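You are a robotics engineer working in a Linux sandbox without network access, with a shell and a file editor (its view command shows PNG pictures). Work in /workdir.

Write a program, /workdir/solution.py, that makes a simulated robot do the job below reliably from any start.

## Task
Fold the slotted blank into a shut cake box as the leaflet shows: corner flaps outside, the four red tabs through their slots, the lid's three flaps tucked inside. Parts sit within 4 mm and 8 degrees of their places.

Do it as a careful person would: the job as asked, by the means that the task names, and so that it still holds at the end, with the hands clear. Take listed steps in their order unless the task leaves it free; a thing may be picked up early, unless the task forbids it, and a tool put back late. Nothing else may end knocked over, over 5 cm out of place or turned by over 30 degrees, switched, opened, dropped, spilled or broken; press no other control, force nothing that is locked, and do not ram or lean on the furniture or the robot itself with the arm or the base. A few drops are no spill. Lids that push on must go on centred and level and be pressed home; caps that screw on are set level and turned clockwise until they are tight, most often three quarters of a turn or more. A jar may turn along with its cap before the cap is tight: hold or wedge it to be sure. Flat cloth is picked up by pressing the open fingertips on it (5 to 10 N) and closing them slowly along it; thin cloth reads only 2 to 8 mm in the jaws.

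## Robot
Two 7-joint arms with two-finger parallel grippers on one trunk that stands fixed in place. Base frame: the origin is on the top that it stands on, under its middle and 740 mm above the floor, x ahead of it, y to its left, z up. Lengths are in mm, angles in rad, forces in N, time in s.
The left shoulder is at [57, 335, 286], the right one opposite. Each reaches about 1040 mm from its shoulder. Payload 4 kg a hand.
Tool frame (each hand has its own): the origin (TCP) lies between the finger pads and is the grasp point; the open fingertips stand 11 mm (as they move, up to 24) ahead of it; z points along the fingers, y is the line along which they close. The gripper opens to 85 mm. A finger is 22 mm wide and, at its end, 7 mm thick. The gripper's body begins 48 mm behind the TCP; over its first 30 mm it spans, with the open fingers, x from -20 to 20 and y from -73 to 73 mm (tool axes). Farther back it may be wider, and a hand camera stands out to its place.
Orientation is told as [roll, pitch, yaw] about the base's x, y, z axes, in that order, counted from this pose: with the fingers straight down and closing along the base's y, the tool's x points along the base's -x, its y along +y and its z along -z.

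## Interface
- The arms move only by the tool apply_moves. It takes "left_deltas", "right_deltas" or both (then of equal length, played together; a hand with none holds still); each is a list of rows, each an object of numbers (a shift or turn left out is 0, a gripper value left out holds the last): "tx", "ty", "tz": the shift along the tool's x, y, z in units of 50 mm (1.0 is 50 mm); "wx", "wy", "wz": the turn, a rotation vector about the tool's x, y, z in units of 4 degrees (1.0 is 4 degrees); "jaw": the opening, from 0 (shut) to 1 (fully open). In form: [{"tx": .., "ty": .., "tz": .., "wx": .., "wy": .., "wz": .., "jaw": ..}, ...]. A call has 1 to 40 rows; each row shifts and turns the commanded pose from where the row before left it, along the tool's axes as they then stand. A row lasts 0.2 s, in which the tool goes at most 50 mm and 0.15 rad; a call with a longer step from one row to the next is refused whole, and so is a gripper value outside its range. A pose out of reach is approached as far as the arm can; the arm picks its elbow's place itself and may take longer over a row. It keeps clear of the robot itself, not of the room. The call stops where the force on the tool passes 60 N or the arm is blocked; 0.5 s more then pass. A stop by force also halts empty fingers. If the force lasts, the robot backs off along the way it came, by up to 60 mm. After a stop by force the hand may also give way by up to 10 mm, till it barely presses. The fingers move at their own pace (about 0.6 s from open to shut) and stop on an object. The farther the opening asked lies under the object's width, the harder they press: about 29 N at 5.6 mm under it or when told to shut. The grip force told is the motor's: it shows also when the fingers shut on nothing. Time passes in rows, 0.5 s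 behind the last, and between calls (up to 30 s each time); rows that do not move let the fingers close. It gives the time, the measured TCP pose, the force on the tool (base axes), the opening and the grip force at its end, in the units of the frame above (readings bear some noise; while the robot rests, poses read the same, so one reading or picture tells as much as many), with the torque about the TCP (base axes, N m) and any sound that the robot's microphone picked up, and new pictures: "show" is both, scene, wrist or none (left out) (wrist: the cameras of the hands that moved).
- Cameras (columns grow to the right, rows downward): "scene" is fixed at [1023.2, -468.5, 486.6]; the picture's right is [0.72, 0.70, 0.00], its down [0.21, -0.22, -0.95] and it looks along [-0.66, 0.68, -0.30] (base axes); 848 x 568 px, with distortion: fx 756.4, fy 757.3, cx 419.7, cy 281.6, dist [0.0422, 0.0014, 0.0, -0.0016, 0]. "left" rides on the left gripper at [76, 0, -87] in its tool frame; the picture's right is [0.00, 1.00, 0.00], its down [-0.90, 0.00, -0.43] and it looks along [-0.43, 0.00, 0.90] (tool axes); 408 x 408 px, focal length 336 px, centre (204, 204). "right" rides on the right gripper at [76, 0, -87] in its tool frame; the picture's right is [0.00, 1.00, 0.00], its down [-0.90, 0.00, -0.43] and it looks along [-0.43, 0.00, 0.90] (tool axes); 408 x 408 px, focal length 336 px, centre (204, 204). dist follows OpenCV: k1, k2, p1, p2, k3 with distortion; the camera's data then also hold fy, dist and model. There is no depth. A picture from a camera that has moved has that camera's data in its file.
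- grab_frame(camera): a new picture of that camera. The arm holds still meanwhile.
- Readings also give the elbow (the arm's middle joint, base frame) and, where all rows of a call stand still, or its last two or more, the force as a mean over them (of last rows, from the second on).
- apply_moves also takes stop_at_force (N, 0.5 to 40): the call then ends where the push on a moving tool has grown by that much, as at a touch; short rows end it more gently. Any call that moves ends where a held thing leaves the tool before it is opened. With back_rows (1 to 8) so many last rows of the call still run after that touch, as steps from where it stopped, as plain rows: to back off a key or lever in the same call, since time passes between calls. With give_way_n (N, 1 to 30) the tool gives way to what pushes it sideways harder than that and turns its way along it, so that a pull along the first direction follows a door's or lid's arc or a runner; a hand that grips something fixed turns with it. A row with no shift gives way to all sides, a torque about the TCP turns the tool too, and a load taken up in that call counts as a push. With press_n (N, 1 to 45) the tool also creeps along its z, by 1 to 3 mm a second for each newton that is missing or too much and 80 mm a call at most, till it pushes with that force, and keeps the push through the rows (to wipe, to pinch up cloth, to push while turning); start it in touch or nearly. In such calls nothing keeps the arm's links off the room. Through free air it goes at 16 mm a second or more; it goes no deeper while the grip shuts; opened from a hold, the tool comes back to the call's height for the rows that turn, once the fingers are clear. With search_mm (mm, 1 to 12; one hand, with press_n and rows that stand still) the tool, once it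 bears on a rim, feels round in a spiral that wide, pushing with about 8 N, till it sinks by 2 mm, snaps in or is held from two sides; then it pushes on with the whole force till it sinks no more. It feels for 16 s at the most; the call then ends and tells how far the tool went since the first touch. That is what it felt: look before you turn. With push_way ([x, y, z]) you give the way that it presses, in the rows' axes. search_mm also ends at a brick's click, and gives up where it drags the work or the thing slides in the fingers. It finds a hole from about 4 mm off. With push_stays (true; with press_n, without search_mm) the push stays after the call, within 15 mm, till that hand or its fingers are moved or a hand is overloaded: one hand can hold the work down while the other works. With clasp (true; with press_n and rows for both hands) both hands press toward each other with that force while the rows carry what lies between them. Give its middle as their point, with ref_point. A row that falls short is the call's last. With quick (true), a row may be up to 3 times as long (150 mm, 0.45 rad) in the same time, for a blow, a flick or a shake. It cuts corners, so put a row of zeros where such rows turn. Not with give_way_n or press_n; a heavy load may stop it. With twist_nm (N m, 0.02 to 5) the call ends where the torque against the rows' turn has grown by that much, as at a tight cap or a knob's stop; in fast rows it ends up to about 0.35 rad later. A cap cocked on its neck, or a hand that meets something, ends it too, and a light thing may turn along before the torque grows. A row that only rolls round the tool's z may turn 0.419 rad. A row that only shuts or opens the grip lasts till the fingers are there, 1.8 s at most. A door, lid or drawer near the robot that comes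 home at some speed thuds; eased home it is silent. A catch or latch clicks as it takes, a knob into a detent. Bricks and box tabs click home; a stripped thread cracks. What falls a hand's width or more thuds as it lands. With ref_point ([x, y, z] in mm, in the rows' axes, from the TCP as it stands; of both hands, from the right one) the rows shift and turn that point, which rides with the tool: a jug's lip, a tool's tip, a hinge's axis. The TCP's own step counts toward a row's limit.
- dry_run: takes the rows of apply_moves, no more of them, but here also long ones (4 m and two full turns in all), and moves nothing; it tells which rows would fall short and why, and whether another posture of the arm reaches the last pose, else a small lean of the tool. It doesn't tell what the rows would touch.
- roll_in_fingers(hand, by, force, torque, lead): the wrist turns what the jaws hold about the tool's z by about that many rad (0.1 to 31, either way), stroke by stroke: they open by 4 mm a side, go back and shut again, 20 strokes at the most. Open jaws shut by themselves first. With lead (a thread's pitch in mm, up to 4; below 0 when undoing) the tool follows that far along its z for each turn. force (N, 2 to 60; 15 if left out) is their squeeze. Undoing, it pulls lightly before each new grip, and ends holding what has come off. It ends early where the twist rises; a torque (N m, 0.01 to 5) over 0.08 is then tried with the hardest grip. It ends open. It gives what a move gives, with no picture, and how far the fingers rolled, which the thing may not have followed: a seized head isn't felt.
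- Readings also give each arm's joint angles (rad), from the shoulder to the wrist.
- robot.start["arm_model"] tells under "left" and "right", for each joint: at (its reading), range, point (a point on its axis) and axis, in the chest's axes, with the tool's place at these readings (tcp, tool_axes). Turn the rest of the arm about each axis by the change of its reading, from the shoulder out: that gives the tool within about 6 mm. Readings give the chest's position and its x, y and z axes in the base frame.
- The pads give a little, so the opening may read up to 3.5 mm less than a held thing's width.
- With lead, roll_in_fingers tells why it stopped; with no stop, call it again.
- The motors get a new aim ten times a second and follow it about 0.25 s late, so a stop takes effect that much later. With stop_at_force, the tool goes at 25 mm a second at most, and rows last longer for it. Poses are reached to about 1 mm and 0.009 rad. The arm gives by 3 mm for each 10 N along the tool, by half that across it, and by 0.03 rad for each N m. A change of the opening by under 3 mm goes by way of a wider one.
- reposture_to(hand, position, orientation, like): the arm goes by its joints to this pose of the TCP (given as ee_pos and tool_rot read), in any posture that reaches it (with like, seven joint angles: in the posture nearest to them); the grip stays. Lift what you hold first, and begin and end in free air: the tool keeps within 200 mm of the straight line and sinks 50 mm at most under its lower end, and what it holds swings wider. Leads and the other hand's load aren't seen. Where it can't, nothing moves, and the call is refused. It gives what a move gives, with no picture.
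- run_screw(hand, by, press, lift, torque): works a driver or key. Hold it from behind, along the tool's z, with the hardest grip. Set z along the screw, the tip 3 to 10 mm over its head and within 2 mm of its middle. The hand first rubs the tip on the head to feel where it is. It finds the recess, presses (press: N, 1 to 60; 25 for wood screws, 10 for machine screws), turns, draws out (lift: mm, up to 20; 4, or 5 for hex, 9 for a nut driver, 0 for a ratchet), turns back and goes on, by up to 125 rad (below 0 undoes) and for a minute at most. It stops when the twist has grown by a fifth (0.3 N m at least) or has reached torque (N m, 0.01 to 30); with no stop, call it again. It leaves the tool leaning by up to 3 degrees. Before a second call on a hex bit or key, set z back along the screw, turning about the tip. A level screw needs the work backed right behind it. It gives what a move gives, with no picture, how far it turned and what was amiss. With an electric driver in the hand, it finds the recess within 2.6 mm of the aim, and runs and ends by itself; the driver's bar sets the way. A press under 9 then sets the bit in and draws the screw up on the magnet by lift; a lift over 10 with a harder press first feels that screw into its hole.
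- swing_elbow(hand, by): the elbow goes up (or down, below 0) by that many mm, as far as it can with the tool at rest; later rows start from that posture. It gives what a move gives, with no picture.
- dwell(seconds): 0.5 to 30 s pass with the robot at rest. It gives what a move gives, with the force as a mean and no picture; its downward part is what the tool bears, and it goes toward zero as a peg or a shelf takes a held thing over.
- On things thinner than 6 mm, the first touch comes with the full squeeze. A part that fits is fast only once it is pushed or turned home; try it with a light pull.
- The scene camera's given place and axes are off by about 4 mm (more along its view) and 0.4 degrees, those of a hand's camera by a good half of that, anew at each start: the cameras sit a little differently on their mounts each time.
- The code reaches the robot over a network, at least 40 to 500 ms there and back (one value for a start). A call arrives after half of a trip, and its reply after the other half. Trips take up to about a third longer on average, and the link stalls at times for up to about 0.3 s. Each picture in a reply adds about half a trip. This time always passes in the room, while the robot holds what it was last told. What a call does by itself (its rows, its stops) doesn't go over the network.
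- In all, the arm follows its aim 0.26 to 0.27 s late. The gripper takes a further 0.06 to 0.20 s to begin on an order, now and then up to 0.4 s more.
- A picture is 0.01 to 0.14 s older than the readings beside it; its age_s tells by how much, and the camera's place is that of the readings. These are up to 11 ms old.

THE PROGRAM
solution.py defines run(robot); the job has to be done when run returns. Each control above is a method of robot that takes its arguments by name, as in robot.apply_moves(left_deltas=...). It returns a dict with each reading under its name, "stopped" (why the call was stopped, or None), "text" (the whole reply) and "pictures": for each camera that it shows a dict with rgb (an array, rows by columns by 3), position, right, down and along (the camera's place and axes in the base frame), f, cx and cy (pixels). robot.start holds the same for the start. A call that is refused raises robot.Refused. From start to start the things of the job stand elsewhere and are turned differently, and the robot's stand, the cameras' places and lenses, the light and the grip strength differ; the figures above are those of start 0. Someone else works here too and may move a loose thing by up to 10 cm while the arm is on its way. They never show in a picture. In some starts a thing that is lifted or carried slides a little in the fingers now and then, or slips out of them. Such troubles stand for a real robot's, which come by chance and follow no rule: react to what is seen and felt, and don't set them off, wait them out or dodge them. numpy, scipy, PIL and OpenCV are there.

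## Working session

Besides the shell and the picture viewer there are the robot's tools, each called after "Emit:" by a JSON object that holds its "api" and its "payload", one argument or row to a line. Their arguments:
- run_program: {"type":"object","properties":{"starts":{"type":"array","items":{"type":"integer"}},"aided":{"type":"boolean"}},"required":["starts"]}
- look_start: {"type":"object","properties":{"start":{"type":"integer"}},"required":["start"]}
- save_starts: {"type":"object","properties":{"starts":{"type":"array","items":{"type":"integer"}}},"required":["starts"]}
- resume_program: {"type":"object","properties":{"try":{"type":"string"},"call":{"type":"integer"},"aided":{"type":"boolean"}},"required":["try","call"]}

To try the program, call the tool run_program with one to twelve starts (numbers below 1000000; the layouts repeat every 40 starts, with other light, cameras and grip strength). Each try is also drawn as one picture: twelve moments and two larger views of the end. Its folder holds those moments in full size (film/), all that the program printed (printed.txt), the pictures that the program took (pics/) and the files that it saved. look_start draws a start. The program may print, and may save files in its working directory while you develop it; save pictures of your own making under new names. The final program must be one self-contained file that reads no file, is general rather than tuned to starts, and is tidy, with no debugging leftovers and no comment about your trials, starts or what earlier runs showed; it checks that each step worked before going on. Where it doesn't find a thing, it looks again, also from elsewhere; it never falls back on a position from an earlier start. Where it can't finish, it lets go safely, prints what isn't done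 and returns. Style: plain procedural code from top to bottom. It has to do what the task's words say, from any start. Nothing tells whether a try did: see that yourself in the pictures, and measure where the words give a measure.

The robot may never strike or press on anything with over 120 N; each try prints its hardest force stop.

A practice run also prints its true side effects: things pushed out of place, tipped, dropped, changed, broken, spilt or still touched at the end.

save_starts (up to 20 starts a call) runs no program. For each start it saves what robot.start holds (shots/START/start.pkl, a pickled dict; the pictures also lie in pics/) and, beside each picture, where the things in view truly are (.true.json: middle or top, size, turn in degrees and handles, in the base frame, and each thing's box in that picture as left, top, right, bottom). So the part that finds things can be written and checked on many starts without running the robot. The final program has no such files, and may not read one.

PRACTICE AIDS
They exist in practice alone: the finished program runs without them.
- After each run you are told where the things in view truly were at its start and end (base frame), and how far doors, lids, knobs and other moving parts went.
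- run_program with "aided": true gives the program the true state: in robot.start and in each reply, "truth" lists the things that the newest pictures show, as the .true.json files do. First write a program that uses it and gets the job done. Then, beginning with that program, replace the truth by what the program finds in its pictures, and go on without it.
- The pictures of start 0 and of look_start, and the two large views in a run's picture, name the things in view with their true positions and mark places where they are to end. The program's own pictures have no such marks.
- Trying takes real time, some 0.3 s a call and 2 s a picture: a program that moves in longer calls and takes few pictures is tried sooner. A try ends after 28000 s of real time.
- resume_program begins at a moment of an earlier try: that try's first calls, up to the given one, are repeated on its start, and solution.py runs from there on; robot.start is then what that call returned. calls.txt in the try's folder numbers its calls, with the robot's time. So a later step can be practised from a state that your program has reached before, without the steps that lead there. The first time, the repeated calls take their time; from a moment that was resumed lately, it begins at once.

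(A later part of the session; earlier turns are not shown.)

Emit:
{"api": "run_program", "payload": {
  "starts": [1000,1001,1002,1003,1004,1005]
}}

```text
start 1000: the program ran to its end; ended at 1279 s after 389 calls; force stops 0; side effects: none; picture: runs/049_start1000/film.png
truly, at the start (base frame, mm): sturdy cake box middle [117.0, 182.0, 1.0], turned -19.0 degrees; sturdy cake box front right tab middle [191.0, 73.0, 12.0], turned to 16.0 degrees (shut 84.0, open 0.0); sturdy cake box right wall middle [213.0, 148.0, 9.0], turned to 14.0 degrees (shut 90.0, open 0.0); sturdy cake box front right corner flap middle [167.0, 67.0, 10.0], turned to 10.0 degrees (shut 90.0, open 0.0); sturdy cake box back right tab middle [243.0, 223.0, 8.0], turned to 16.0 degrees (shut 84.0, open 0.0); sturdy cake box back right corner flap middle [227.0, 242.0, 3.0], turned to 10.0 degrees (shut 90.0, open 0.0); sturdy cake box front wall middle [86.0, 94.0, 8.0], turned to 12.0 degrees (shut 90.0, open 0.0); sturdy cake box right dust flap middle [261.0, 331.0, 6.0], turned to 14.0 degrees (shut 90.0, open 0.0); sturdy cake box back wall middle [148.0, 271.0, 1.0], turned to -0.0 degrees (shut 90.0, open 0.0); sturdy cake box tuck flap middle [201.0, 425.0, 4.0], turned to 16.0 degrees (shut 90.0, open 0.0); sturdy cake box lid middle [178.0, 360.0, 1.0], turned to -0.0 degrees (shut 90.0, open 0.0); sturdy cake box front left corner flap middle [7.0, 123.0, 10.0], turned to 10.0 degrees (shut 90.0, open 0.0)
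truly, at the end (base frame, mm): sturdy cake box back left corner flap middle [264.0, -130.0, 33.0], turned to 89.6 degrees (shut 90.0, open 0.0); sturdy cake box back wall middle [197.0, -157.0, 34.0], turned to 90.5 degrees (shut 90.0, open 0.0); sturdy cake box lid middle [186.0, -98.0, 68.0], turned to 89.6 degrees (shut 90.0, open 0.0); sturdy cake box left dust flap middle [250.0, -85.0, 47.0], turned to 93.1 degrees (shut 90.0, open 0.0); sturdy cake box left wall middle [253.0, -84.0, 35.0], turned to 90.2 degrees (shut 90.0, open 0.0); sturdy cake box front left corner flap middle [247.0, -38.0, 33.0], turned to 88.7 degrees (shut 90.0, open 0.0); sturdy cake box front left tab middle [244.0, -54.0, 20.0], turned to 89.9 degrees (shut 84.0, open 0.0); sturdy cake box tuck flap middle [174.0, -39.0, 58.0], turned to 89.9 degrees (shut 90.0, open 0.0); sturdy cake box right wall middle [118.0, -110.0, 35.0], turned to 89.8 degrees (shut 90.0, open 0.0); sturdy cake box front wall middle [174.0, -37.0, 34.0], turned to 89.8 degrees (shut 90.0, open 0.0)
truly, parts that move: sturdy cake box front right tab turns from 84 (shut) to 0 (open) degrees: 16 at the start, 16 to 172 on the way, 89.8 at the end; sturdy cake box right wall turns from 90 (shut) to 0 (open) degrees: 14 at the start, 14 to 163 on the way, 89.8 at the end; sturdy cake box front right corner flap turns from 90 (shut) to 0 (open) degrees: 10 at the start, -0.4 to 90.5 on the way, 89 at the end; sturdy cake box back right tab turns from 84 (shut) to 0 (open) degrees: 16 at the start, 16 to 171.5 on the way, 87.4 at the end; sturdy cake box back right corner flap turns from 90 (shut) to 0 (open) degrees: 10 at the start, 6.1 to 95.6 on the way, 89.5 at the end; sturdy cake box front wall turns from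 90 (shut) to 0 (open) degrees: 12 at the start, 4.4 to 90.5 on the way, 89.8 at the end; sturdy cake box right dust flap turns from 90 (shut) to 0 (open) degrees: 14 at the start, 14 to 161.8 on the way, 94.6 at the end; sturdy cake box back wall turns from 90 (shut) to 0 (open) degrees: -0 at the start, -0.3 to 90.6 on the way, 90.5 at the end
The box is folded and shut.

start 1001: the program ran to its end; ended at 1388 s after 449 calls; force stops 0; side effects: none; picture: runs/049_start1001/film.png
truly, at the start (base frame, mm): sturdy cake box middle [237.0, -346.0, 1.0], turned -128.0 degrees; green staff t-shirt middle [399.0, 176.0, 44.0], its own corners (two of the hem, then the upper outer ends) [[338.0, 104.0, 4.0], [393.0, 197.0, 2.0], [433.0, 28.0, 12.0], [308.0, 170.0, 1.0]], the middle of its top edge [500.0, 232.0, 5.0], 12% lying open; sturdy cake box tuck flap middle [439.0, -506.0, 4.0], turned to 16.0 degrees (shut 90.0, open 0.0); sturdy cake box right dust flap middle [331.0, -531.0, 6.0], turned to 14.0 degrees (shut 90.0, open 0.0); sturdy cake box lid middle [385.0, -463.0, 1.0], turned to -0.0 degrees (shut 90.0, open 0.0); sturdy cake box left dust flap middle [439.0, -395.0, 6.0], turned to 14.0 degrees (shut 90.0, open 0.0); sturdy cake box back wall middle [312.0, -405.0, 1.0], turned to -0.0 degrees (shut 90.0, open 0.0); sturdy cake box back right corner flap middle [258.0, -470.0, 3.0], turned to 10.0 degrees (shut 90.0, open 0.0); sturdy cake box back left corner flap middle [363.0, -337.0, 3.0], turned to 10.0 degrees (shut 90.0, open 0.0); cake box leaflet middle [625.0, -225.0, 133.0], turned -44.0 degrees; sturdy cake box right wall middle [174.0, -426.0, 9.0], turned to 14.0 degrees (shut 90.0, open 0.0); sturdy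 cake box left wall middle [301.0, -266.0, 9.0], turned to 14.0 degrees (shut 90.0, open 0.0)
truly, at the end (base frame, mm): sturdy cake box middle [235.0, -181.0, 1.0], turned 52.0 degrees; sturdy cake box tuck flap middle [283.0, -218.0, 54.0], turned to 87.4 degrees (shut 90.0, open 0.0); green staff t-shirt middle [399.0, 176.0, 44.0], its own corners (two of the hem, then the upper outer ends) [[338.0, 104.0, 4.0], [393.0, 197.0, 2.0], [433.0, 28.0, 12.0], [308.0, 170.0, 1.0]], the middle of its top edge [500.0, 232.0, 5.0], 12% lying open; sturdy cake box lid middle [235.0, -181.0, 66.0], turned to 91.2 degrees (shut 90.0, open 0.0); sturdy cake box front wall middle [284.0, -219.0, 34.0], turned to 89.4 degrees (shut 90.0, open 0.0); sturdy cake box front left corner flap middle [229.0, -266.0, 33.0], turned to 88.9 degrees (shut 90.0, open 0.0); sturdy cake box left dust flap middle [195.0, -232.0, 45.0], turned to 93.9 degrees (shut 90.0, open 0.0); sturdy cake box front right corner flap middle [316.0, -154.0, 33.0], turned to 88.6 degrees (shut 90.0, open 0.0); sturdy cake box right dust flap middle [275.0, -129.0, 45.0], turned to 93.5 degrees (shut 90.0, open 0.0); sturdy cake box left wall middle [193.0, -236.0, 35.0], turned to 90.0 degrees (shut 90.0, open 0.0); sturdy cake box right wall middle [278.0, -127.0, 35.0], turned to 89.9 degrees (shut 90.0, open 0.0); sturdy cake box back left corner flap middle [155.0, -209.0, 33.0], turned to 89.4 degrees (shut 90.0, open 0.0); sturdy cake box back wall middle [187.0, -144.0, 34.0], turned to 90.5 degrees (shut 90.0, open 0.0); sturdy cake box back right corner flap middle [242.0, -97.0, 33.0], turned to 89.6 degrees (shut 90.0, open 0.0); cake box leaflet middle [625.0, -225.0, 133.0], turned -44.0 degrees
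truly, parts that move: sturdy cake box tuck flap turns from 90 (shut) to 0 (open) degrees: 16 at the start, 16 to 151.1 on the way, 87.4 at the end; sturdy cake box right dust flap turns from 90 (shut) to 0 (open) degrees: 14 at the start, 14 to 160.4 on the way, 93.5 at the end; sturdy cake box lid turns from 90 (shut) to 0 (open) degrees: -0 at the start, -0.1 to 91.2 on the way, 91.2 at the end; sturdy cake box left dust flap turns from 90 (shut) to 0 (open) degrees: 14 at the start, 14 to 160.9 on the way, 93.9 at the end; sturdy cake box back wall turns from 90 (shut) to 0 (open) degrees: -0 at the start, -0.2 to 90.6 on the way, 90.5 at the end; sturdy cake box back right corner flap turns from 90 (shut) to 0 (open) degrees: 10 at the start, 4 to 95.3 on the way, 89.6 at the end; sturdy cake box back left corner flap turns from 90 (shut) to 0 (open) degrees: 10 at the start, 5.3 to 95.7 on the way, 89.4 at the end; sturdy cake box right wall turns from 90 (shut) to 0 (open) degrees: 14 at the start, 13.9 to 162.2 on the way, 89.9 at the end
The box is folded and shut.

start 1002: the program ran to its end; ended at 1258 s after 406 calls; force stops 0; side effects: none; picture: runs/049_start1002/film.png
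truly, at the start (base frame, mm): sturdy cake box middle [221.0, 45.0, 1.0], turned 13.0 degrees; cake box leaflet middle [492.0, -159.0, 133.0], turned -97.0 degrees; green staff t-shirt middle [607.0, 243.0, 44.0], its own corners (two of the hem, then the upper outer ends) [[513.0, 234.0, 4.0], [617.0, 261.0, 2.0], [526.0, 114.0, 12.0], [538.0, 302.0, 1.0]], the middle of its top edge [717.0, 210.0, 5.0], 12% lying open; sturdy cake box front right tab middle [342.0, -7.0, 12.0], turned to 16.0 degrees (shut 84.0, open 0.0); sturdy cake box front right corner flap middle [324.0, -25.0, 10.0], turned to 10.0 degrees (shut 90.0, open 0.0); sturdy cake box back right tab middle [305.0, 147.0, 8.0], turned to 16.0 degrees (shut 84.0, open 0.0); sturdy cake box right wall middle [320.0, 68.0, 9.0], turned to 14.0 degrees (shut 90.0, open 0.0); sturdy cake box back right corner flap middle [282.0, 155.0, 3.0], turned to 10.0 degrees (shut 90.0, open 0.0); sturdy cake box front wall middle [242.0, -46.0, 8.0], turned to 12.0 degrees (shut 90.0, open 0.0); sturdy cake box lid middle [178.0, 228.0, 1.0], turned to -0.0 degrees (shut 90.0, open 0.0); sturdy cake box back wall middle [199.0, 137.0, 1.0], turned to -0.0 degrees (shut 90.0, open 0.0); sturdy cake box front left corner flap middle [159.0, -64.0, 10.0], turned to 10.0 degrees (shut 90.0, open 0.0); sturdy cake box front left tab middle [136.0, -56.0, 12.0], turned to 16.0 degrees (shut 84.0, open 0.0); sturdy cake box left wall middle [121.0, 21.0, 9.0], turned to 14.0 degrees (shut 90.0, open 0.0)
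truly, at the end (base frame, mm): sturdy cake box lid middle [278.0, 288.0, 67.0], turned to 90.6 degrees (shut 90.0, open 0.0); sturdy cake box right dust flap middle [343.0, 292.0, 46.0], turned to 94.0 degrees (shut 90.0, open 0.0); sturdy cake box right wall middle [347.0, 292.0, 35.0], turned to 89.9 degrees (shut 90.0, open 0.0); sturdy cake box front right corner flap middle [352.0, 245.0, 33.0], turned to 88.5 degrees (shut 90.0, open 0.0); sturdy cake box front wall middle [281.0, 227.0, 34.0], turned to 89.8 degrees (shut 90.0, open 0.0); sturdy cake box left dust flap middle [213.0, 285.0, 46.0], turned to 94.8 degrees (shut 90.0, open 0.0); sturdy cake box back right corner flap middle [346.0, 338.0, 33.0], turned to 89.5 degrees (shut 90.0, open 0.0); sturdy cake box back wall middle [274.0, 348.0, 34.0], turned to 90.5 degrees (shut 90.0, open 0.0); cake box leaflet middle [492.0, -159.0, 133.0], turned -97.0 degrees; sturdy cake box left wall middle [209.0, 284.0, 35.0], turned to 90.7 degrees (shut 90.0, open 0.0); sturdy cake box front left corner flap middle [209.0, 237.0, 33.0], turned to 88.9 degrees (shut 90.0, open 0.0); sturdy cake box back left corner flap middle [204.0, 330.0, 33.0], turned to 89.3 degrees (shut 90.0, open 0.0); green staff t-shirt middle [607.0, 243.0, 44.0], its own corners (two of the hem, then the upper outer ends) [[513.0, 234.0, 4.0], [617.0, 261.0, 2.0], [526.0, 114.0, 12.0], [538.0, 302.0, 1.0]], the middle of its top edge [717.0, 210.0, 5.0], 12% lying open
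truly, parts that move: sturdy cake box front right tab turns from 84 (shut) to 0 (open) degrees: 16 at the start, 16 to 172 on the way, 89.1 at the end; sturdy cake box front right corner flap turns from 90 (shut) to 0 (open) degrees: 10 at the start, -1 to 90.8 on the way, 88.5 at the end; sturdy cake box back right tab turns from 84 (shut) to 0 (open) degrees: 16 at the start, 16 to 172 on the way, 87.4 at the end; sturdy cake box right wall turns from 90 (shut) to 0 (open) degrees: 14 at the start, 14 to 164.1 on the way, 89.9 at the end; sturdy cake box back right corner flap turns from 90 (shut) to 0 (open) degrees: 10 at the start, 4.6 to 95.4 on the way, 89.5 at the end; sturdy cake box front wall turns from 90 (shut) to 0 (open) degrees: 12 at the start, 7.4 to 90.5 on the way, 89.8 at the end; sturdy cake box lid turns from 90 (shut) to 0 (open) degrees: -0 at the start, -0.2 to 90.6 on the way, 90.6 at the end; sturdy cake box back wall turns from 90 (shut) to 0 (open) degrees: -0 at the start, -0.1 to 90.6 on the way, 90.5 at the end
The box is folded and shut.

start 1003: the program ran to its end; ended at 160 s after 27 calls; force stops 0; side effects: none; picture: runs/049_start1003/film.png
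truly, at the start (base frame, mm): sturdy cake box middle [231.0, -322.0, 1.0], turned -139.0 degrees; green staff t-shirt middle [328.0, 176.0, 44.0], its own corners (two of the hem, then the upper outer ends) [[268.0, 104.0, 4.0], [322.0, 197.0, 2.0], [363.0, 28.0, 12.0], [237.0, 170.0, 1.0]], the middle of its top edge [429.0, 232.0, 5.0], 12% lying open; sturdy cake box tuck flap middle [401.0, -515.0, 4.0], turned to 16.0 degrees (shut 90.0, open 0.0); sturdy cake box right dust flap middle [290.0, -521.0, 6.0], turned to 14.0 degrees (shut 90.0, open 0.0); sturdy cake box lid middle [355.0, -463.0, 1.0], turned to -0.0 degrees (shut 90.0, open 0.0); sturdy cake box left dust flap middle [421.0, -406.0, 6.0], turned to 14.0 degrees (shut 90.0, open 0.0); sturdy cake box back right corner flap middle [229.0, -448.0, 3.0], turned to 10.0 degrees (shut 90.0, open 0.0); sturdy cake box back wall middle [293.0, -393.0, 1.0], turned to -0.0 degrees (shut 90.0, open 0.0); sturdy cake box back left corner flap middle [356.0, -336.0, 3.0], turned to 10.0 degrees (shut 90.0, open 0.0)
truly, at the end (base frame, mm): sturdy cake box middle [231.0, -322.0, 1.0], turned -139.0 degrees; green staff t-shirt middle [328.0, 176.0, 44.0], its own corners (two of the hem, then the upper outer ends) [[268.0, 104.0, 4.0], [322.0, 197.0, 2.0], [363.0, 28.0, 12.0], [237.0, 170.0, 1.0]], the middle of its top edge [429.0, 232.0, 5.0], 12% lying open; cake box leaflet middle [501.0, -217.0, 133.0], turned -54.0 degrees; sturdy cake box left wall middle [308.0, -254.0, 9.0], turned to 14.0 degrees (shut 90.0, open 0.0); sturdy cake box front left tab middle [258.0, -193.0, 12.0], turned to 16.0 degrees (shut 84.0, open 0.0); sturdy cake box back left corner flap middle [356.0, -336.0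, 3.0], turned to 10.0 degrees (shut 90.0, open 0.0); sturdy cake box front left corner flap middle [233.0, -197.0, 10.0], turned to 10.0 degrees (shut 90.0, open 0.0); sturdy cake box back wall middle [293.0, -393.0, 1.0], turned to -0.0 degrees (shut 90.0, open 0.0); sturdy cake box front wall middle [169.0, -252.0, 8.0], turned to 12.0 degrees (shut 90.0, open 0.0); sturdy cake box left dust flap middle [421.0, -406.0, 6.0], turned to 14.0 degrees (shut 90.0, open 0.0); sturdy cake box right wall middle [154.0, -390.0, 9.0], turned to 14.0 degrees (shut 90.0, open 0.0); sturdy cake box lid middle [355.0, -463.0, 1.0], turned to -0.0 degrees (shut 90.0, open 0.0); sturdy cake box back right corner flap middle [229.0, -448.0, 3.0], turned to 10.0 degrees (shut 90.0, open 0.0); sturdy cake box front right corner flap middle [106.0, -309.0, 10.0], turned to 10.0 degrees (shut 90.0, open 0.0); sturdy cake box back right tab middle [205.0, -452.0, 8.0], turned to 16.0 degrees (shut 84.0, open 0.0); sturdy cake box right dust flap middle [290.0, -521.0, 6.0], turned to 14.0 degrees (shut 90.0, open 0.0)
truly, parts that move: sturdy cake box tuck flap turns from 90 (shut) to 0 (open) degrees: 16 at the start, 16 to 16 on the way, 16 at the end; sturdy cake box right dust flap turns from 90 (shut) to 0 (open) degrees: 14 at the start, 14 to 14 on the way, 14 at the end; sturdy cake box lid turns from 90 (shut) to 0 (open) degrees: -0 at the start, -0 to -0 on the way, -0 at the end; sturdy cake box left dust flap turns from 90 (shut) to 0 (open) degrees: 14 at the start, 14 to 14 on the way, 14 at the end; sturdy cake box back right corner flap turns from 90 (shut) to 0 (open) degrees: 10 at the start, 10 to 10 on the way, 10 at the end; sturdy cake box back wall turns from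 90 (shut) to 0 (open) degrees: -0 at the start, -0 to -0 on the way, -0 at the end; sturdy cake box back left corner flap turns from 90 (shut) to 0 (open) degrees: 10 at the start, 10 to 10 on the way, 10 at the end; sturdy cake box left wall turns from 90 (shut) to 0 (open) degrees: 14 at the start, 14 to 14 on the way, 14 at the end
Snag: no place for the next fold can be reached
Snag: no place for the next fold can be reached
Snag: no place for the next fold can be reached
Snag: no place for the next fold can be reached
Snag: no place for the next fold can be reached
Snag: no place for the next fold can be reached
Snag: no place for the next fold can be reached
Snag: no place for the next fold can be reached
Not done. Still to be folded: front wall, back wall, lid, tuck flap, left wall, left dust flap, front left corner flap, front left tab, back left corner flap, back left tab, right wall, right dust flap, front right corner flap, front right tab, back right corner flap, back right tab.

start 1004: the program ran to its end; ended at 1380 s after 418 calls; force stops 0; side effects: none; picture: runs/049_start1004/film.png
truly, at the start (base frame, mm): sturdy cake box middle [318.0, -418.0, 1.0], turned 62.0 degrees; green staff t-shirt middle [434.0, 141.0, 44.0], its own corners (two of the hem, then the upper outer ends) [[374.0, 69.0, 4.0], [428.0, 162.0, 2.0], [469.0, -7.0, 12.0], [343.0, 134.0, 1.0]], the middle of its top edge [535.0, 196.0, 5.0], 12% lying open; sturdy cake box front left corner flap middle [360.0, -536.0, 10.0], turned to 10.0 degrees (shut 90.0, open 0.0); sturdy cake box front left tab middle [338.0, -548.0, 12.0], turned to 16.0 degrees (shut 84.0, open 0.0); sturdy cake box front wall middle [400.0, -461.0, 8.0], turned to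 12.0 degrees (shut 90.0, open 0.0); sturdy cake box front right corner flap middle [439.0, -386.0, 10.0], turned to 10.0 degrees (shut 90.0, open 0.0); sturdy cake box front right tab middle [437.0, -361.0, 12.0], turned to 16.0 degrees (shut 84.0, open 0.0); sturdy cake box left wall middle [270.0, -508.0, 9.0], turned to 14.0 degrees (shut 90.0, open 0.0); sturdy cake box right wall middle [366.0, -327.0, 9.0], turned to 14.0 degrees (shut 90.0, open 0.0); sturdy cake box back wall middle [235.0, -373.0, 1.0], turned to -0.0 degrees (shut 90.0, open 0.0); cake box leaflet middle [639.0, -227.0, 133.0], turned -39.0 degrees; sturdy cake box back right tab middle [297.0, -287.0, 8.0], turned to 16.0 degrees (shut 84.0, open 0.0); sturdy cake box back right corner flap middle [275.0, -299.0, 3.0], turned to 10.0 degrees (shut 90.0, open 0.0)
truly, at the end (base frame, mm): sturdy cake box middle [234.0, -221.0, 1.0], turned -156.0 degrees; sturdy cake box lid middle [234.0, -221.0, 67.0], turned to 89.8 degrees (shut 90.0, open 0.0); sturdy cake box left dust flap middle [293.0, -195.0, 47.0], turned to 94.4 degrees (shut 90.0, open 0.0); sturdy cake box back left corner flap middle [317.0, -235.0, 33.0], turned to 89.4 degrees (shut 90.0, open 0.0); sturdy cake box back wall middle [258.0, -276.0, 34.0], turned to 90.5 degrees (shut 90.0, open 0.0); sturdy cake box left wall middle [297.0, -193.0, 35.0], turned to 90.1 degrees (shut 90.0, open 0.0); sturdy cake box tuck flap middle [210.0, -166.0, 57.0], turned to 90.3 degrees (shut 90.0, open 0.0); sturdy cake box front left corner flap middle [280.0, -149.0, 33.0], turned to 88.5 degrees (shut 90.0, open 0.0); sturdy cake box right dust flap middle [174.0, -247.0, 47.0], turned to 95.3 degrees (shut 90.0, open 0.0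); sturdy cake box front left tab middle [282.0, -166.0, 20.0], turned to 89.3 degrees (shut 84.0, open 0.0); sturdy cake box back right corner flap middle [187.0, -292.0, 33.0], turned to 89.4 degrees (shut 90.0, open 0.0); sturdy cake box front wall middle [209.0, -165.0, 34.0], turned to 89.8 degrees (shut 90.0, open 0.0); sturdy cake box right wall middle [170.0, -248.0, 35.0], turned to 90.2 degrees (shut 90.0, open 0.0); sturdy cake box front right corner flap middle [149.0, -206.0, 33.0], turned to 88.3 degrees (shut 90.0, open 0.0); green staff t-shirt middle [434.0, 141.0, 44.0], its own corners (two of the hem, then the upper outer ends) [[374.0, 69.0, 4.0], [428.0, 162.0, 2.0], [469.0, -7.0, 12.0], [343.0, 134.0, 1.0]], the middle of its top edge [535.0, 196.0, 5.0], 12% lying open; cake box leaflet middle [639.0, -227.0, 133.0], turned -39.0 degrees
truly, parts that move: sturdy cake box front left corner flap turns from 90 (shut) to 0 (open) degrees: 10 at the start, -0.7 to 90.6 on the way, 88.5 at the end; sturdy cake box front left tab turns from 84 (shut) to 0 (open) degrees: 16 at the start, 16 to 172 on the way, 89.3 at the end; sturdy cake box front wall turns from 90 (shut) to 0 (open) degrees: 12 at the start, 7.3 to 90.5 on the way, 89.8 at the end; sturdy cake box front right corner flap turns from 90 (shut) to 0 (open) degrees: 10 at the start, -1.2 to 90.7 on the way, 88.3 at the end; sturdy cake box front right tab turns from 84 (shut) to 0 (open) degrees: 16 at the start, 16 to 172 on the way, 89.9 at the end; sturdy cake box left wall turns from 90 (shut) to 0 (open) degrees: 14 at the start, 13.9 to 165 on the way, 90.1 at the end; sturdy cake box right wall turns from 90 (shut) to 0 (open) degrees: 14 at the start, 14 to 161.4 on the way,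 90.2 at the end; sturdy cake box back wall turns from 90 (shut) to 0 (open) degrees: -0 at the start, -0.6 to 90.6 on the way, 90.5 at the end
The box is folded and shut.

start 1005: the program ran to its end; ended at 4446 s after 1044 calls; force stops 0; side effects: none; picture: runs/049_start1005/film.png
truly, at the start (base frame, mm): sturdy cake box middle [218.0, 10.0, 1.0], turned 172.0 degrees; green staff t-shirt middle [607.0, 243.0, 44.0], its own corners (two of the hem, then the upper outer ends) [[513.0, 235.0, 4.0], [617.0, 262.0, 2.0], [526.0, 114.0, 12.0], [538.0, 302.0, 1.0]], the middle of its top edge [717.0, 211.0, 5.0], 12% lying open; cake box leaflet middle [478.0, -235.0, 133.0], turned -83.0 degrees; sturdy cake box front left tab middle [333.0, 73.0, 12.0], turned to 16.0 degrees (shut 84.0, open 0.0); sturdy cake box front left corner flap middle [315.0, 90.0, 10.0], turned to 10.0 degrees (shut 90.0, open 0.0); sturdy cake box back left tab middle [312.0, -84.0, 8.0], turned to 16.0 degrees (shut 84.0, open 0.0); sturdy cake box left dust flap middle [278.0, -188.0, 6.0], turned to 14.0 degrees (shut 90.0, open 0.0); sturdy cake box back left corner flap middle [289.0, -94.0, 3.0], turned to 10.0 degrees (shut 90.0, open 0.0); sturdy cake box left wall middle [319.0, -4.0, 9.0], turned to 14.0 degrees (shut 90.0, open 0.0); sturdy cake box front wall middle [231.0, 103.0, 8.0], turned to 12.0 degrees (shut 90.0, open 0.0); sturdy cake box back wall middle [205.0, -83.0, 1.0], turned to -0.0 degrees (shut 90.0, open 0.0); sturdy cake box lid middle [192.0, -176.0, 1.0], turned to -0.0 degrees (shut 90.0, open 0.0); sturdy cake box tuck flap middle [183.0, -245.0, 4.0], turned to 16.0 degrees (shut 90.0, open 0.0); sturdy cake box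 front right corner flap middle [147.0, 113.0, 10.0], turned to 10.0 degrees (shut 90.0, open 0.0); sturdy cake box back right corner flap middle [121.0, -71.0, 3.0], turned to 10.0 degrees (shut 90.0, open 0.0); sturdy cake box right dust flap middle [106.0, -165.0, 6.0], turned to 14.0 degrees (shut 90.0, open 0.0)
truly, at the end (base frame, mm): sturdy cake box middle [294.0, 186.0, 42.0], turned 20.0 degrees; sturdy cake box front wall middle [302.0, 165.0, 108.0], turned to 90.5 degrees (shut 90.0, open 0.0); sturdy cake box front right tab middle [359.0, 199.0, 78.0], turned to 89.7 degrees (shut 84.0, open 0.0); sturdy cake box right wall middle [351.0, 231.0, 67.0], turned to 90.0 degrees (shut 90.0, open 0.0); sturdy cake box front left corner flap middle [232.0, 151.0, 98.0], turned to 90.0 degrees (shut 90.0, open 0.0); cake box leaflet middle [478.0, -235.0, 133.0], turned -83.0 degrees; sturdy cake box left wall middle [221.0, 185.0, 67.0], turned to 90.0 degrees (shut 90.0, open 0.0); sturdy cake box back right corner flap middle [344.0, 285.0, 11.0], turned to 49.2 degrees (shut 90.0, open 0.0); sturdy cake box back wall middle [268.0, 259.0, 1.0], turned to 43.0 degrees (shut 90.0, open 0.0); sturdy cake box back left tab middle [191.0, 217.0, 27.0], turned to 87.7 degrees (shut 84.0, open 0.0); sturdy cake box right dust flap middle [318.0, 377.0, 6.0], turned to 14.0 degrees (shut 90.0, open 0.0); sturdy cake box back left corner flap middle [193.0, 231.0, 11.0], turned to 48.2 degrees (shut 90.0, open 0.0); sturdy cake box lid middle [237.0, 348.0, 1.0], turned to 0.0 degrees (shut 90.0, open 0.0); sturdy cake box left dust flap middle [155.0, 319.0, 6.0], turned to 14.0 degrees (shut 90.0, open 0.0); sturdy cake box tuck flap middle [213.0, 413.0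, 4.0], turned to 16.0 degrees (shut 90.0, open 0.0); green staff t-shirt middle [607.0, 243.0, 44.0], its own corners (two of the hem, then the upper outer ends) [[513.0, 235.0, 4.0], [617.0, 262.0, 2.0], [526.0, 114.0, 12.0], [538.0, 302.0, 1.0]], the middle of its top edge [717.0, 211.0, 5.0], 12% lying open
truly, parts that move: sturdy cake box front left tab turns from 84 (shut) to 0 (open) degrees: 16 at the start, 16 to 172 on the way, 89.2 at the end; sturdy cake box front left corner flap turns from 90 (shut) to 0 (open) degrees: 10 at the start, -1.3 to 90.8 on the way, 90 at the end; sturdy cake box back left tab turns from 84 (shut) to 0 (open) degrees: 16 at the start, 16 to 172 on the way, 87.7 at the end; sturdy cake box left dust flap turns from 90 (shut) to 0 (open) degrees: 14 at the start, 14 to 14 on the way, 14 at the end; sturdy cake box back left corner flap turns from 90 (shut) to 0 (open) degrees: 10 at the start, 4.2 to 95 on the way, 48.2 at the end; sturdy cake box left wall turns from 90 (shut) to 0 (open) degrees: 14 at the start, 14 to 162.6 on the way, 90 at the end; sturdy cake box front wall turns from 90 (shut) to 0 (open) degrees: 12 at the start, 5.4 to 90.5 on the way, 90.5 at the end; sturdy cake box back wall turns from 90 (shut) to 0 (open) degrees: -0 at the start, -0.1 to 90.5 on the way, 43 at the end
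Snag: the blank is not as it was
Snag: the blank was not found
Snag: the blank was not found
Snag: the blank was not found
Snag: the blank was not found
Snag: the right arm was stopped: stopped (right hand): the arm was blocked (arm near the robot's body); the commanded pose is now the measured one
Snag: the blank was not found
Snag: the blank was not found
Snag: the blank was not found
Snag: the blank was not found
Snag: the blank was not found
Snag: the blank was not found
Snag: the blank was not found
Not done. Still to be folded: lid, tuck flap, left dust flap, back left corner flap, right dust flap, back right corner flap.
```

```bash
cd /workdir/runs; ls 049_start1003 049_start1003/pics | head -60; cat 049_start1003/calls.txt | cut -c1-200 | head -40
```

```text
049_start1003:
calls.txt
film
film.png
pics
printed.txt
solution.py

049_start1003/pics:
000_left.json
000_left.png
000_right.json
000_right.png
000_scene.json
000_scene.png
010_left.json
010_left.png
013_left.json
013_left.png
016_left.json
016_left.png
019_right.json
019_right.png
023_right.json
023_right.png
026_right.json
026_right.png
029_scene.json
029_scene.png
030_scene.json
030_scene.png
031_scene.json
031_scene.png
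032_scene.json
032_scene.png
033_scene.json
033_scene.png
034_scene.json
034_scene.png
035_scene.json
035_scene.png
036_scene.json
036_scene.png
037_scene.json
037_scene.png
1 6.4 s apply_moves
2 8.5 s reposture_to
3 12.5 s reposture_to
4 18.0 s reposture_to
5 25.5 s reposture_to
6 26.6 s apply_moves
7 36.7 s reposture_to
8 37.8 s apply_moves
9 52.6 s reposture_to
10 53.8 s apply_moves
11 59.3 s reposture_to
12 60.4 s apply_moves
13 63.9 s reposture_to
14 70.3 s reposture_to
15 71.4 s apply_moves
16 86.2 s reposture_to
17 87.3 s apply_moves
18 94.1 s reposture_to
19 94.3 s grab_frame
20 124.5 s grab_frame
21 129.4 s grab_frame
22 134.7 s grab_frame
23 139.6 s grab_frame
24 144.8 s grab_frame
25 149.9 s grab_frame
26 154.7 s grab_frame
27 159.9 s grab_frame
```

View /workdir/runs/049_start1005/film.png

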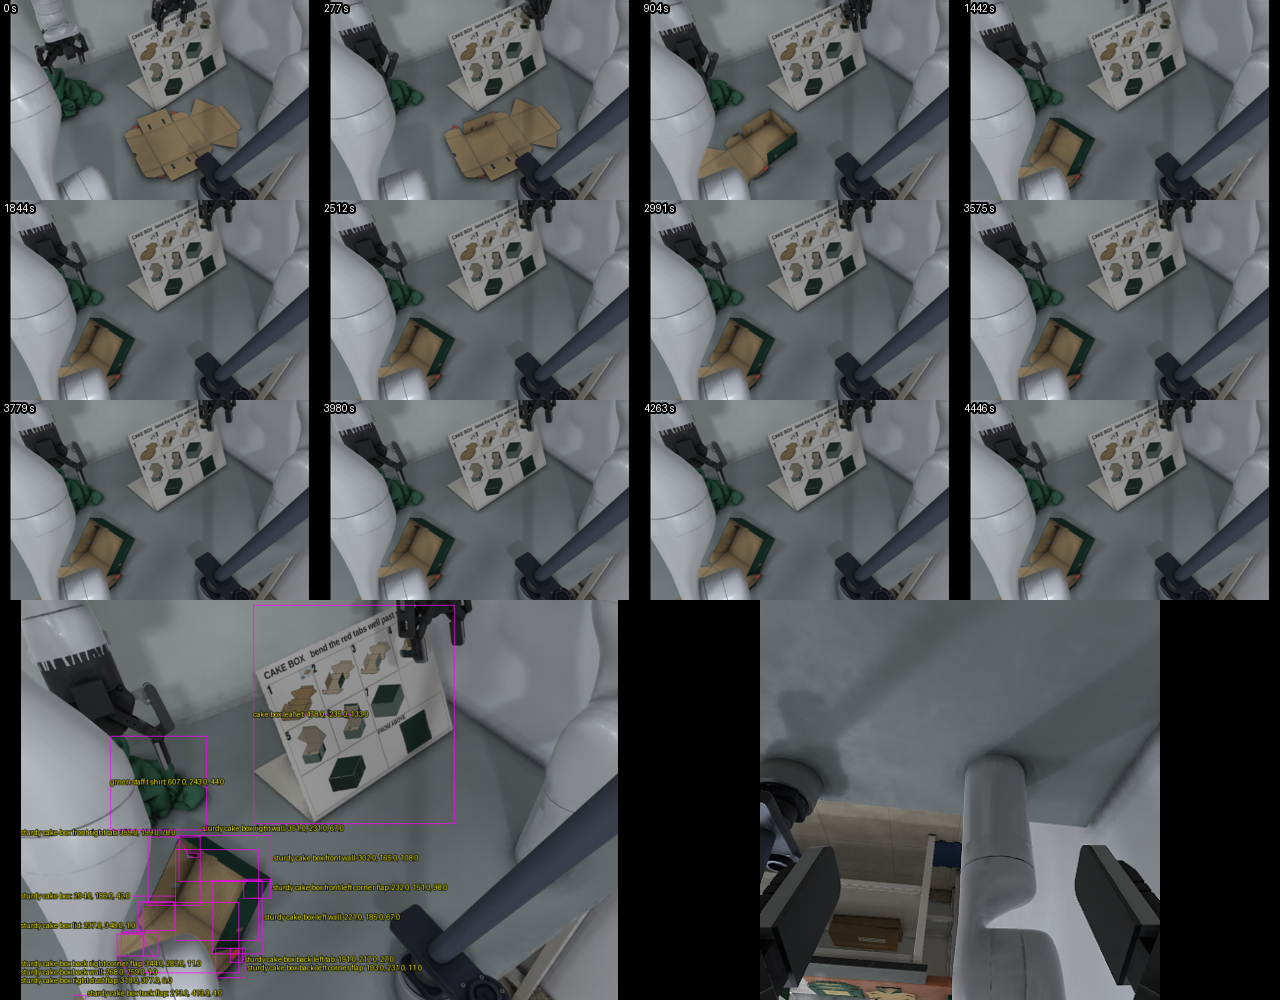

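View /workdir/runs/049_start1003/film.png

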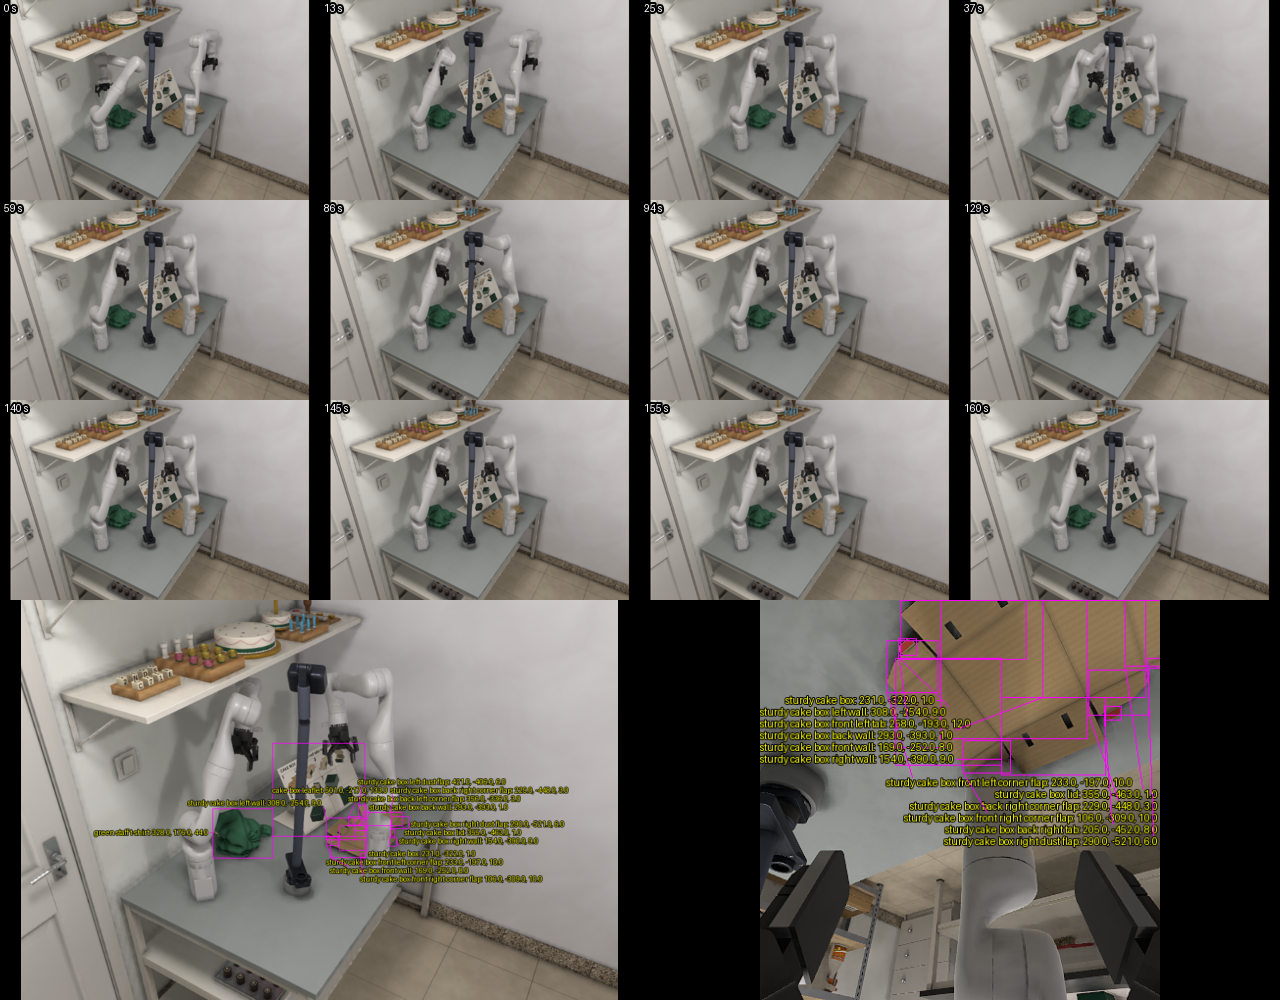

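```bash
cd /workdir/runs/049_start1005; ls pics/*.png | sed 's/pics\///; s/.png//' | tr '\n' ' ' | cut -c1-2600; echo; cat pics/000_left.json; echo; awk '$2>850 && $2<1500' calls.txt | awk '{printf "%s:%d%s ", $1, $2, substr($4,1,1)}'
```

```text
000_left 000_right 000_scene 009_left 012_left 017_left 021_left 024_right 027_right 030_right 033_right 036_scene 039_left 042_left 044_left 047_left 051_right 054_right 056_right 059_right 066_right 072_left 077_left 080_right 084_scene 088_left 092_left 095_scene 098_right 1001_right 1003_right 1005_right 1007_scene 1008_left 1010_left 1013_left 1016_left 1018_right 1020_right 1024_right 1028_right 1030_scene 1031_scene 1032_left 1033_right 1034_left 1036_left 1038_left 1040_left 1042_right 1044_right 1046_right 1048_right 1050_scene 1051_left 1053_left 1055_left 1057_left 1059_right 1061_right 1063_right 1065_right 1067_scene 1068_left 106_left 1070_left 1074_left 1078_left 1080_right 1082_right 1085_right 1089_right 1091_scene 111_left 114_right 119_scene 121_left 127_right 130_right 134_left 137_scene 140_right 146_left 150_left 153_right 156_scene 159_right 165_left 169_left 172_right 175_scene 177_left 182_right 185_right 190_left 192_scene 194_left 199_right 203_right 207_left 209_scene 213_right 219_left 226_right 230_right 234_scene 238_right 244_left 247_left 251_right 254_scene 257_left 261_left 266_right 276_right 280_left 282_scene 285_left 289_left 291_scene 294_left 301_right 310_right 315_left 317_scene 322_right 328_left 340_right 345_scene 346_left 347_right 348_left 351_left 353_left 356_left 358_right 361_right 363_right 365_right 367_scene 368_left 370_left 372_left 374_left 376_right 378_right 381_right 383_right 385_scene 386_left 388_left 392_left 395_left 397_right 400_right 405_right 408_right 410_scene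 411_scene 412_left 413_right 414_left 416_left 418_left 420_left 422_right 424_right 427_right 429_right 431_scene 432_left 434_left 436_left 438_left 440_right 442_right 444_right 446_right 449_scene 450_left 452_left 456_left 460_left 462_right 464_right 467_right 471_right 473_scene 474_scene 475_left 476_right 477_left 479_left 481_left 483_left 485_right 487_right 489_right 492_right 494_scene 495_left 497_left 499_left 501_left 503_right 505_right 507_right 509_right 511_scene 512_left 514_left 517_left 532_left 534_right 536_right 539_right 544_right 547_scene 548_scene 549_left 550_right 551_left 553_left 555_left 557_left 559_right 561_right 563_right 565_right 567_scene 568_left 570_left 572_left 574_left 576_right 578_right 580_right 582_right 584_scene 585_left 587_left 590_left 593_left 595_right 597_right 601_right 605_right 607_scene 608_scene 609_left 610_right 611_left 613_left 615_left 617_left 619_right 621_right 623_right 625_right 627_scene 628_left 630_left 632_left 634_left 636_right 638_right 640_right 6

{"position": [429.0, 198.9, 321.3], "right": [-0.0004, 1.0, 0.0002], "down": [0.9023, 0.0004, 0.4311], "along": [0.4311, 0.0004, -0.9023], "f": 335.7, "cx": 204.0, "cy": 204.0, "age_s": 0.029}
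255:852a 256:858r 257:859a 258:861a 259:862a 260:863a 261:865a 262:867r 263:869r 264:870a 265:879a 266:880a 267:881a 268:881a 269:882a 270:883a 271:884a 272:885a 273:886a 274:890r 275:894r 276:895a 277:896a 278:903r 279:904g 280:907a 281:910r 282:913r 283:915r 284:916a 285:919a 286:920a 287:921a 288:922a 289:924r 290:925a 291:934a 292:937a 293:938a 294:939a 295:941a 296:943r 297:947r 298:950r 299:955r 300:958r 301:959a 302:963r 303:966r 304:969a 305:973r 306:973g 307:975a 308:976a 309:984a 310:986a 311:995r 312:996a 313:1012r 314:1013a 315:1024r 316:1025a 317:1029r 318:1030a 319:1032a 320:1040r 321:1041a 322:1057r 323:1058a 324:1070r 325:1071a 326:1075r 327:1075g 328:1096a 329:1103r 330:1104a 331:1108r 332:1109a 333:1117r 334:1118a 335:1120r 336:1121a 337:1130r 338:1131a 339:1137r 340:1138a 341:1147r 342:1148a 343:1154r 344:1154g 345:1182a 346:1191r 347:1192a 348:1195r 349:1197r 350:1201r 351:1202a 352:1205r 353:1209r 354:1210a 355:1214r 356:1215a 357:1223r 358:1224a 359:1230r 360:1231r 361:1232r 362:1235r 363:1236a 364:1238r 365:1242r 366:1243a 367:1247r 368:1247g 369:1272g 370:1274a 371:1275a 372:1282a 373:1291r 374:1292a 375:1308r 376:1309a 377:1320r 378:1321a 379:1325r 380:1326a 381:1335r 382:1336a 383:1352r 384:1353a 385:1364r 386:1365a 387:1369r 388:1369g 389:1389a 390:1396r 391:1397a 392:1402r 393:1403a 394:1411r 395:1412a 396:1414r 397:1415a 398:1424r 399:1425a 400:1431r 401:1432a 402:1441r 403:1442a 404:1448r 405:1448g 406:1468a 407:1477r 408:1478a 409:1482r 410:1484r 411:1486r 412:1487a 413:1490r 414:1493r 415:1496r 416:1497a 
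```

```bash
cd /workdir/src; cat t16.py t_eye.py t36.py t15.py; ls x*.py
```

```text
from t_eye import *
def load(d,c=None):
    f=sorted(glob.glob(f'../runs/{d}/state_*.z'))[0] if c is None else f'../runs/{d}/state_{c:03d}.z'
    for name,value in pickle.loads(zlib.decompress(open(f,'rb').read())).items():
        globals().setdefault(name,{}).update(value)
    ROOM['bare']=KEEP['bare'];table=KEEP['room'][2];old=table.shape[1]==151;size=(106,151,80) if old else tuple(GRID_SIZE)
    maps=[np.unpackbits(b)[:np.prod(size)].reshape(size).astype(bool) for b in KEEP['room'][:2]]
    if old: maps=[np.pad(m,((0,0),(5,5),(0,10)),'edge') for m in maps];table=np.pad(table,((0,0),(5,5)),'edge')
    BOX.setdefault('pushed home',{});BOX.setdefault('leaning',set());set_room(*maps,table);set_parking()
import sys,os,pickle,zlib,time,glob,json
os.chdir('/workdir/src')
for f in 'a_geo b_arm c_room d_move e_ways f_jobs g_plan h_eye h_card h_room h_look'.split():
    if os.path.exists(f+'.py'): exec(compile(open(f+'.py').read(),f+'.py','exec'))
DBG={}
def note(*a,**k): print(*a)
def note_way(ways,*name): ways[-1]['name']=name
np.set_printoptions(suppress=True,precision=2,linewidth=170)
sys.path.insert(0,'../work');from room import things
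def fresh():
    for c in CAMERAS: LENS[c].update(tints=np.zeros((200,200),'f4'),error=np.zeros(6))
def start(n):
    fresh();s=pickle.load(open(f'../shots/{n}/start.pkl','rb'));s['time']=0;take_readings(s)
    for h in HANDS: ARM[h].update(tool=ARM[h]['measured'],opening=85,way=None,since=0)
    return s,[take_view(s['pictures'][c],c) for c in CAMERAS]
def shot(f):
    s=pickle.load(open(f,'rb'));s['picture']['rgb']=cv2.imdecode(np.frombuffer(s['picture']['rgb'],'u1'),1)
    for h in HANDS: ARM[h].update(s['arms'][h])
    return s
def montage(ims,cols,name='../work/v.png'):
    ims=list(ims)+[0*ims[0]]*(-len(ims)%cols);cv2.imwrite(name,np.vstack([np.hstack(ims[i:i+cols]) for i in range(0,len(ims),cols)]))
def brief(n): return ''.join(w[0] for w in n.split())
FIT={}
def note_fit(v,f,a,c): FIT.update(t='%d/%d clash %.2f'%(f.sum(),len(f),c/max(a,1)),share=f.mean() if len(f) else 1,clash=c/max(a,1))
def note_room(local,things,views): DBG.update(local=local,things=things)
def room_picture(n,size=2):
    h=(DBG['things']*(GRID[...,2]+10)).max(2);im=np.dstack([(ROOM['table'][...,0]>0)*90+0*h,h*.9,h*.9]).astype('u1');im[in_walls(DBG['local'][:,:,10])]=(60,60,60);im[(gap_to_stand(GRID[:,:,5])<0)]=(255,0,255)
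    im=cv2.resize(im[::-1,::-1],None,fx=size,fy=size,interpolation=0).copy()
    def P(p): return [int((150.5-(p[1]+750)/10)*size),int((105.5-(p[0]+350)/10)*size)]
    if BOX['place'] is not None:
        for p in moved(on_table(BOX['place']),card_dots(BOX['shape'])[::4]): cv2.circle(im,P(p),1,(0,140,255),-1)
    for t in things(n%40).values():
        if 'leaflet' in t['name']: cv2.polylines(im,[np.array([P(p) for p in moved(on_table([*t['centre'][:2],t['yaw']]),[(210,98,0),(210,-98,0),(-210,-98,0),(-210,98,0)])])],True,(0,0,255))
        if 'shirt' in t['name']: cv2.circle(im,P(t['centre']),10*size,(0,200,0))
    for h in HANDS: cv2.circle(im,P(ARM[h]['parking']),0) if 0 else cv2.circle(im,P(ARM[h]['parking'][:3,3]),4,(255,255,255),-1)
    cv2.putText(im,str(n),(4,20),0,.6,(255,255,255),2);return im
from t16 import *
import t_eye
G=t_eye.__dict__
exec(open('i_run.py').read(),G)
load(sys.argv[1],int(sys.argv[2]))
tw=G['try_way'];cc=G['carry_costs'];pv=G['place_values']
def try_way(hand,way,ground,other=None):
    r=tw(hand,way,ground,other)
    if 'carry' in way: print('  leg',hand,way.get('name'),len(way['carry']),r is not None)
    return r
def carry_costs(t,u,s):
    h,l=cc(t,u,s);print('reach',np.isfinite(l).sum(),'grips at start',np.isfinite(t[(slice(None),*s)]).sum());return h,l
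def place_values(s,p):
    v=pv(s,p);print('values',len(v),(v>0).sum(),v.max());return v
G.update(try_way=try_way,carry_costs=carry_costs,place_values=place_values)
make,parts=next_step(BOX['shape']);jobs=[make(dict(BOX['shape']),p) for p in parts]
t=time.time()
try:
    for h,w,tr in G['plan_carry'](BOX['shape'],BOX['place'],G['coming_stages'](jobs),[BOX['place']]): print(h,w.get('name'),tr[0],tr[-1])
except RuntimeError as e: print(e)
print(time.time()-t)
from t_eye import *
d=sys.argv[1];ims=[]
for c in sys.argv[2:]:
    for f in sorted(glob.glob(f'../runs/{d}/shot_{int(c):03d}_*.pkl')):
        s=shot(f);im=s['picture']['rgb'][...,::-1];im=cv2.resize(im,(int(im.shape[1]*408/im.shape[0]),408));im=im.copy();cv2.putText(im,f.split('shot_')[1][:-4],(4,20),0,.6,(0,255,255),2);ims.append(im)
cv2.imwrite('../work/v.png',np.hstack(ims))
x1.py
x2.py
x_bench.py
x_drag.py
x_loosen.py
x_probe.py
x_survey.py
```

```bash
cd /workdir/runs/049_start1005; python - <<'EOF'
import cv2,numpy as np
ims=[]
for n in '317_scene 322_right 328_left 340_right 345_scene 346_left'.split():
    im=cv2.imread(f'pics/{n}.png');im=cv2.resize(im,(int(im.shape[1]*408/im.shape[0]),408));cv2.putText(im,n,(4,20),0,.6,(0,255,255),2);ims.append(im)
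cv2.imwrite('/workdir/work/v.png',np.vstack([np.hstack(ims[:3]),np.hstack(ims[3:])]))
EOF
ls -la pics/3[0-4]*.png | awk '{print $NF}' | tr '\n' ' '; awk '$1>=279 && $1<=330' calls.txt | awk '{printf "%s:%d%s ", $1, $2, substr($4,1,1)}'
```

```text
pics/301_right.png pics/310_right.png pics/315_left.png pics/317_scene.png pics/322_right.png pics/328_left.png pics/340_right.png pics/345_scene.png pics/346_left.png pics/347_right.png pics/348_left.png 279:904g 280:907a 281:910r 282:913r 283:915r 284:916a 285:919a 286:920a 287:921a 288:922a 289:924r 290:925a 291:934a 292:937a 293:938a 294:939a 295:941a 296:943r 297:947r 298:950r 299:955r 300:958r 301:959a 302:963r 303:966r 304:969a 305:973r 306:973g 307:975a 308:976a 309:984a 310:986a 311:995r 312:996a 313:1012r 314:1013a 315:1024r 316:1025a 317:1029r 318:1030a 319:1032a 320:1040r 321:1041a 322:1057r 323:1058a 324:1070r 325:1071a 326:1075r 327:1075g 328:1096a 329:1103r 330:1104a 
```

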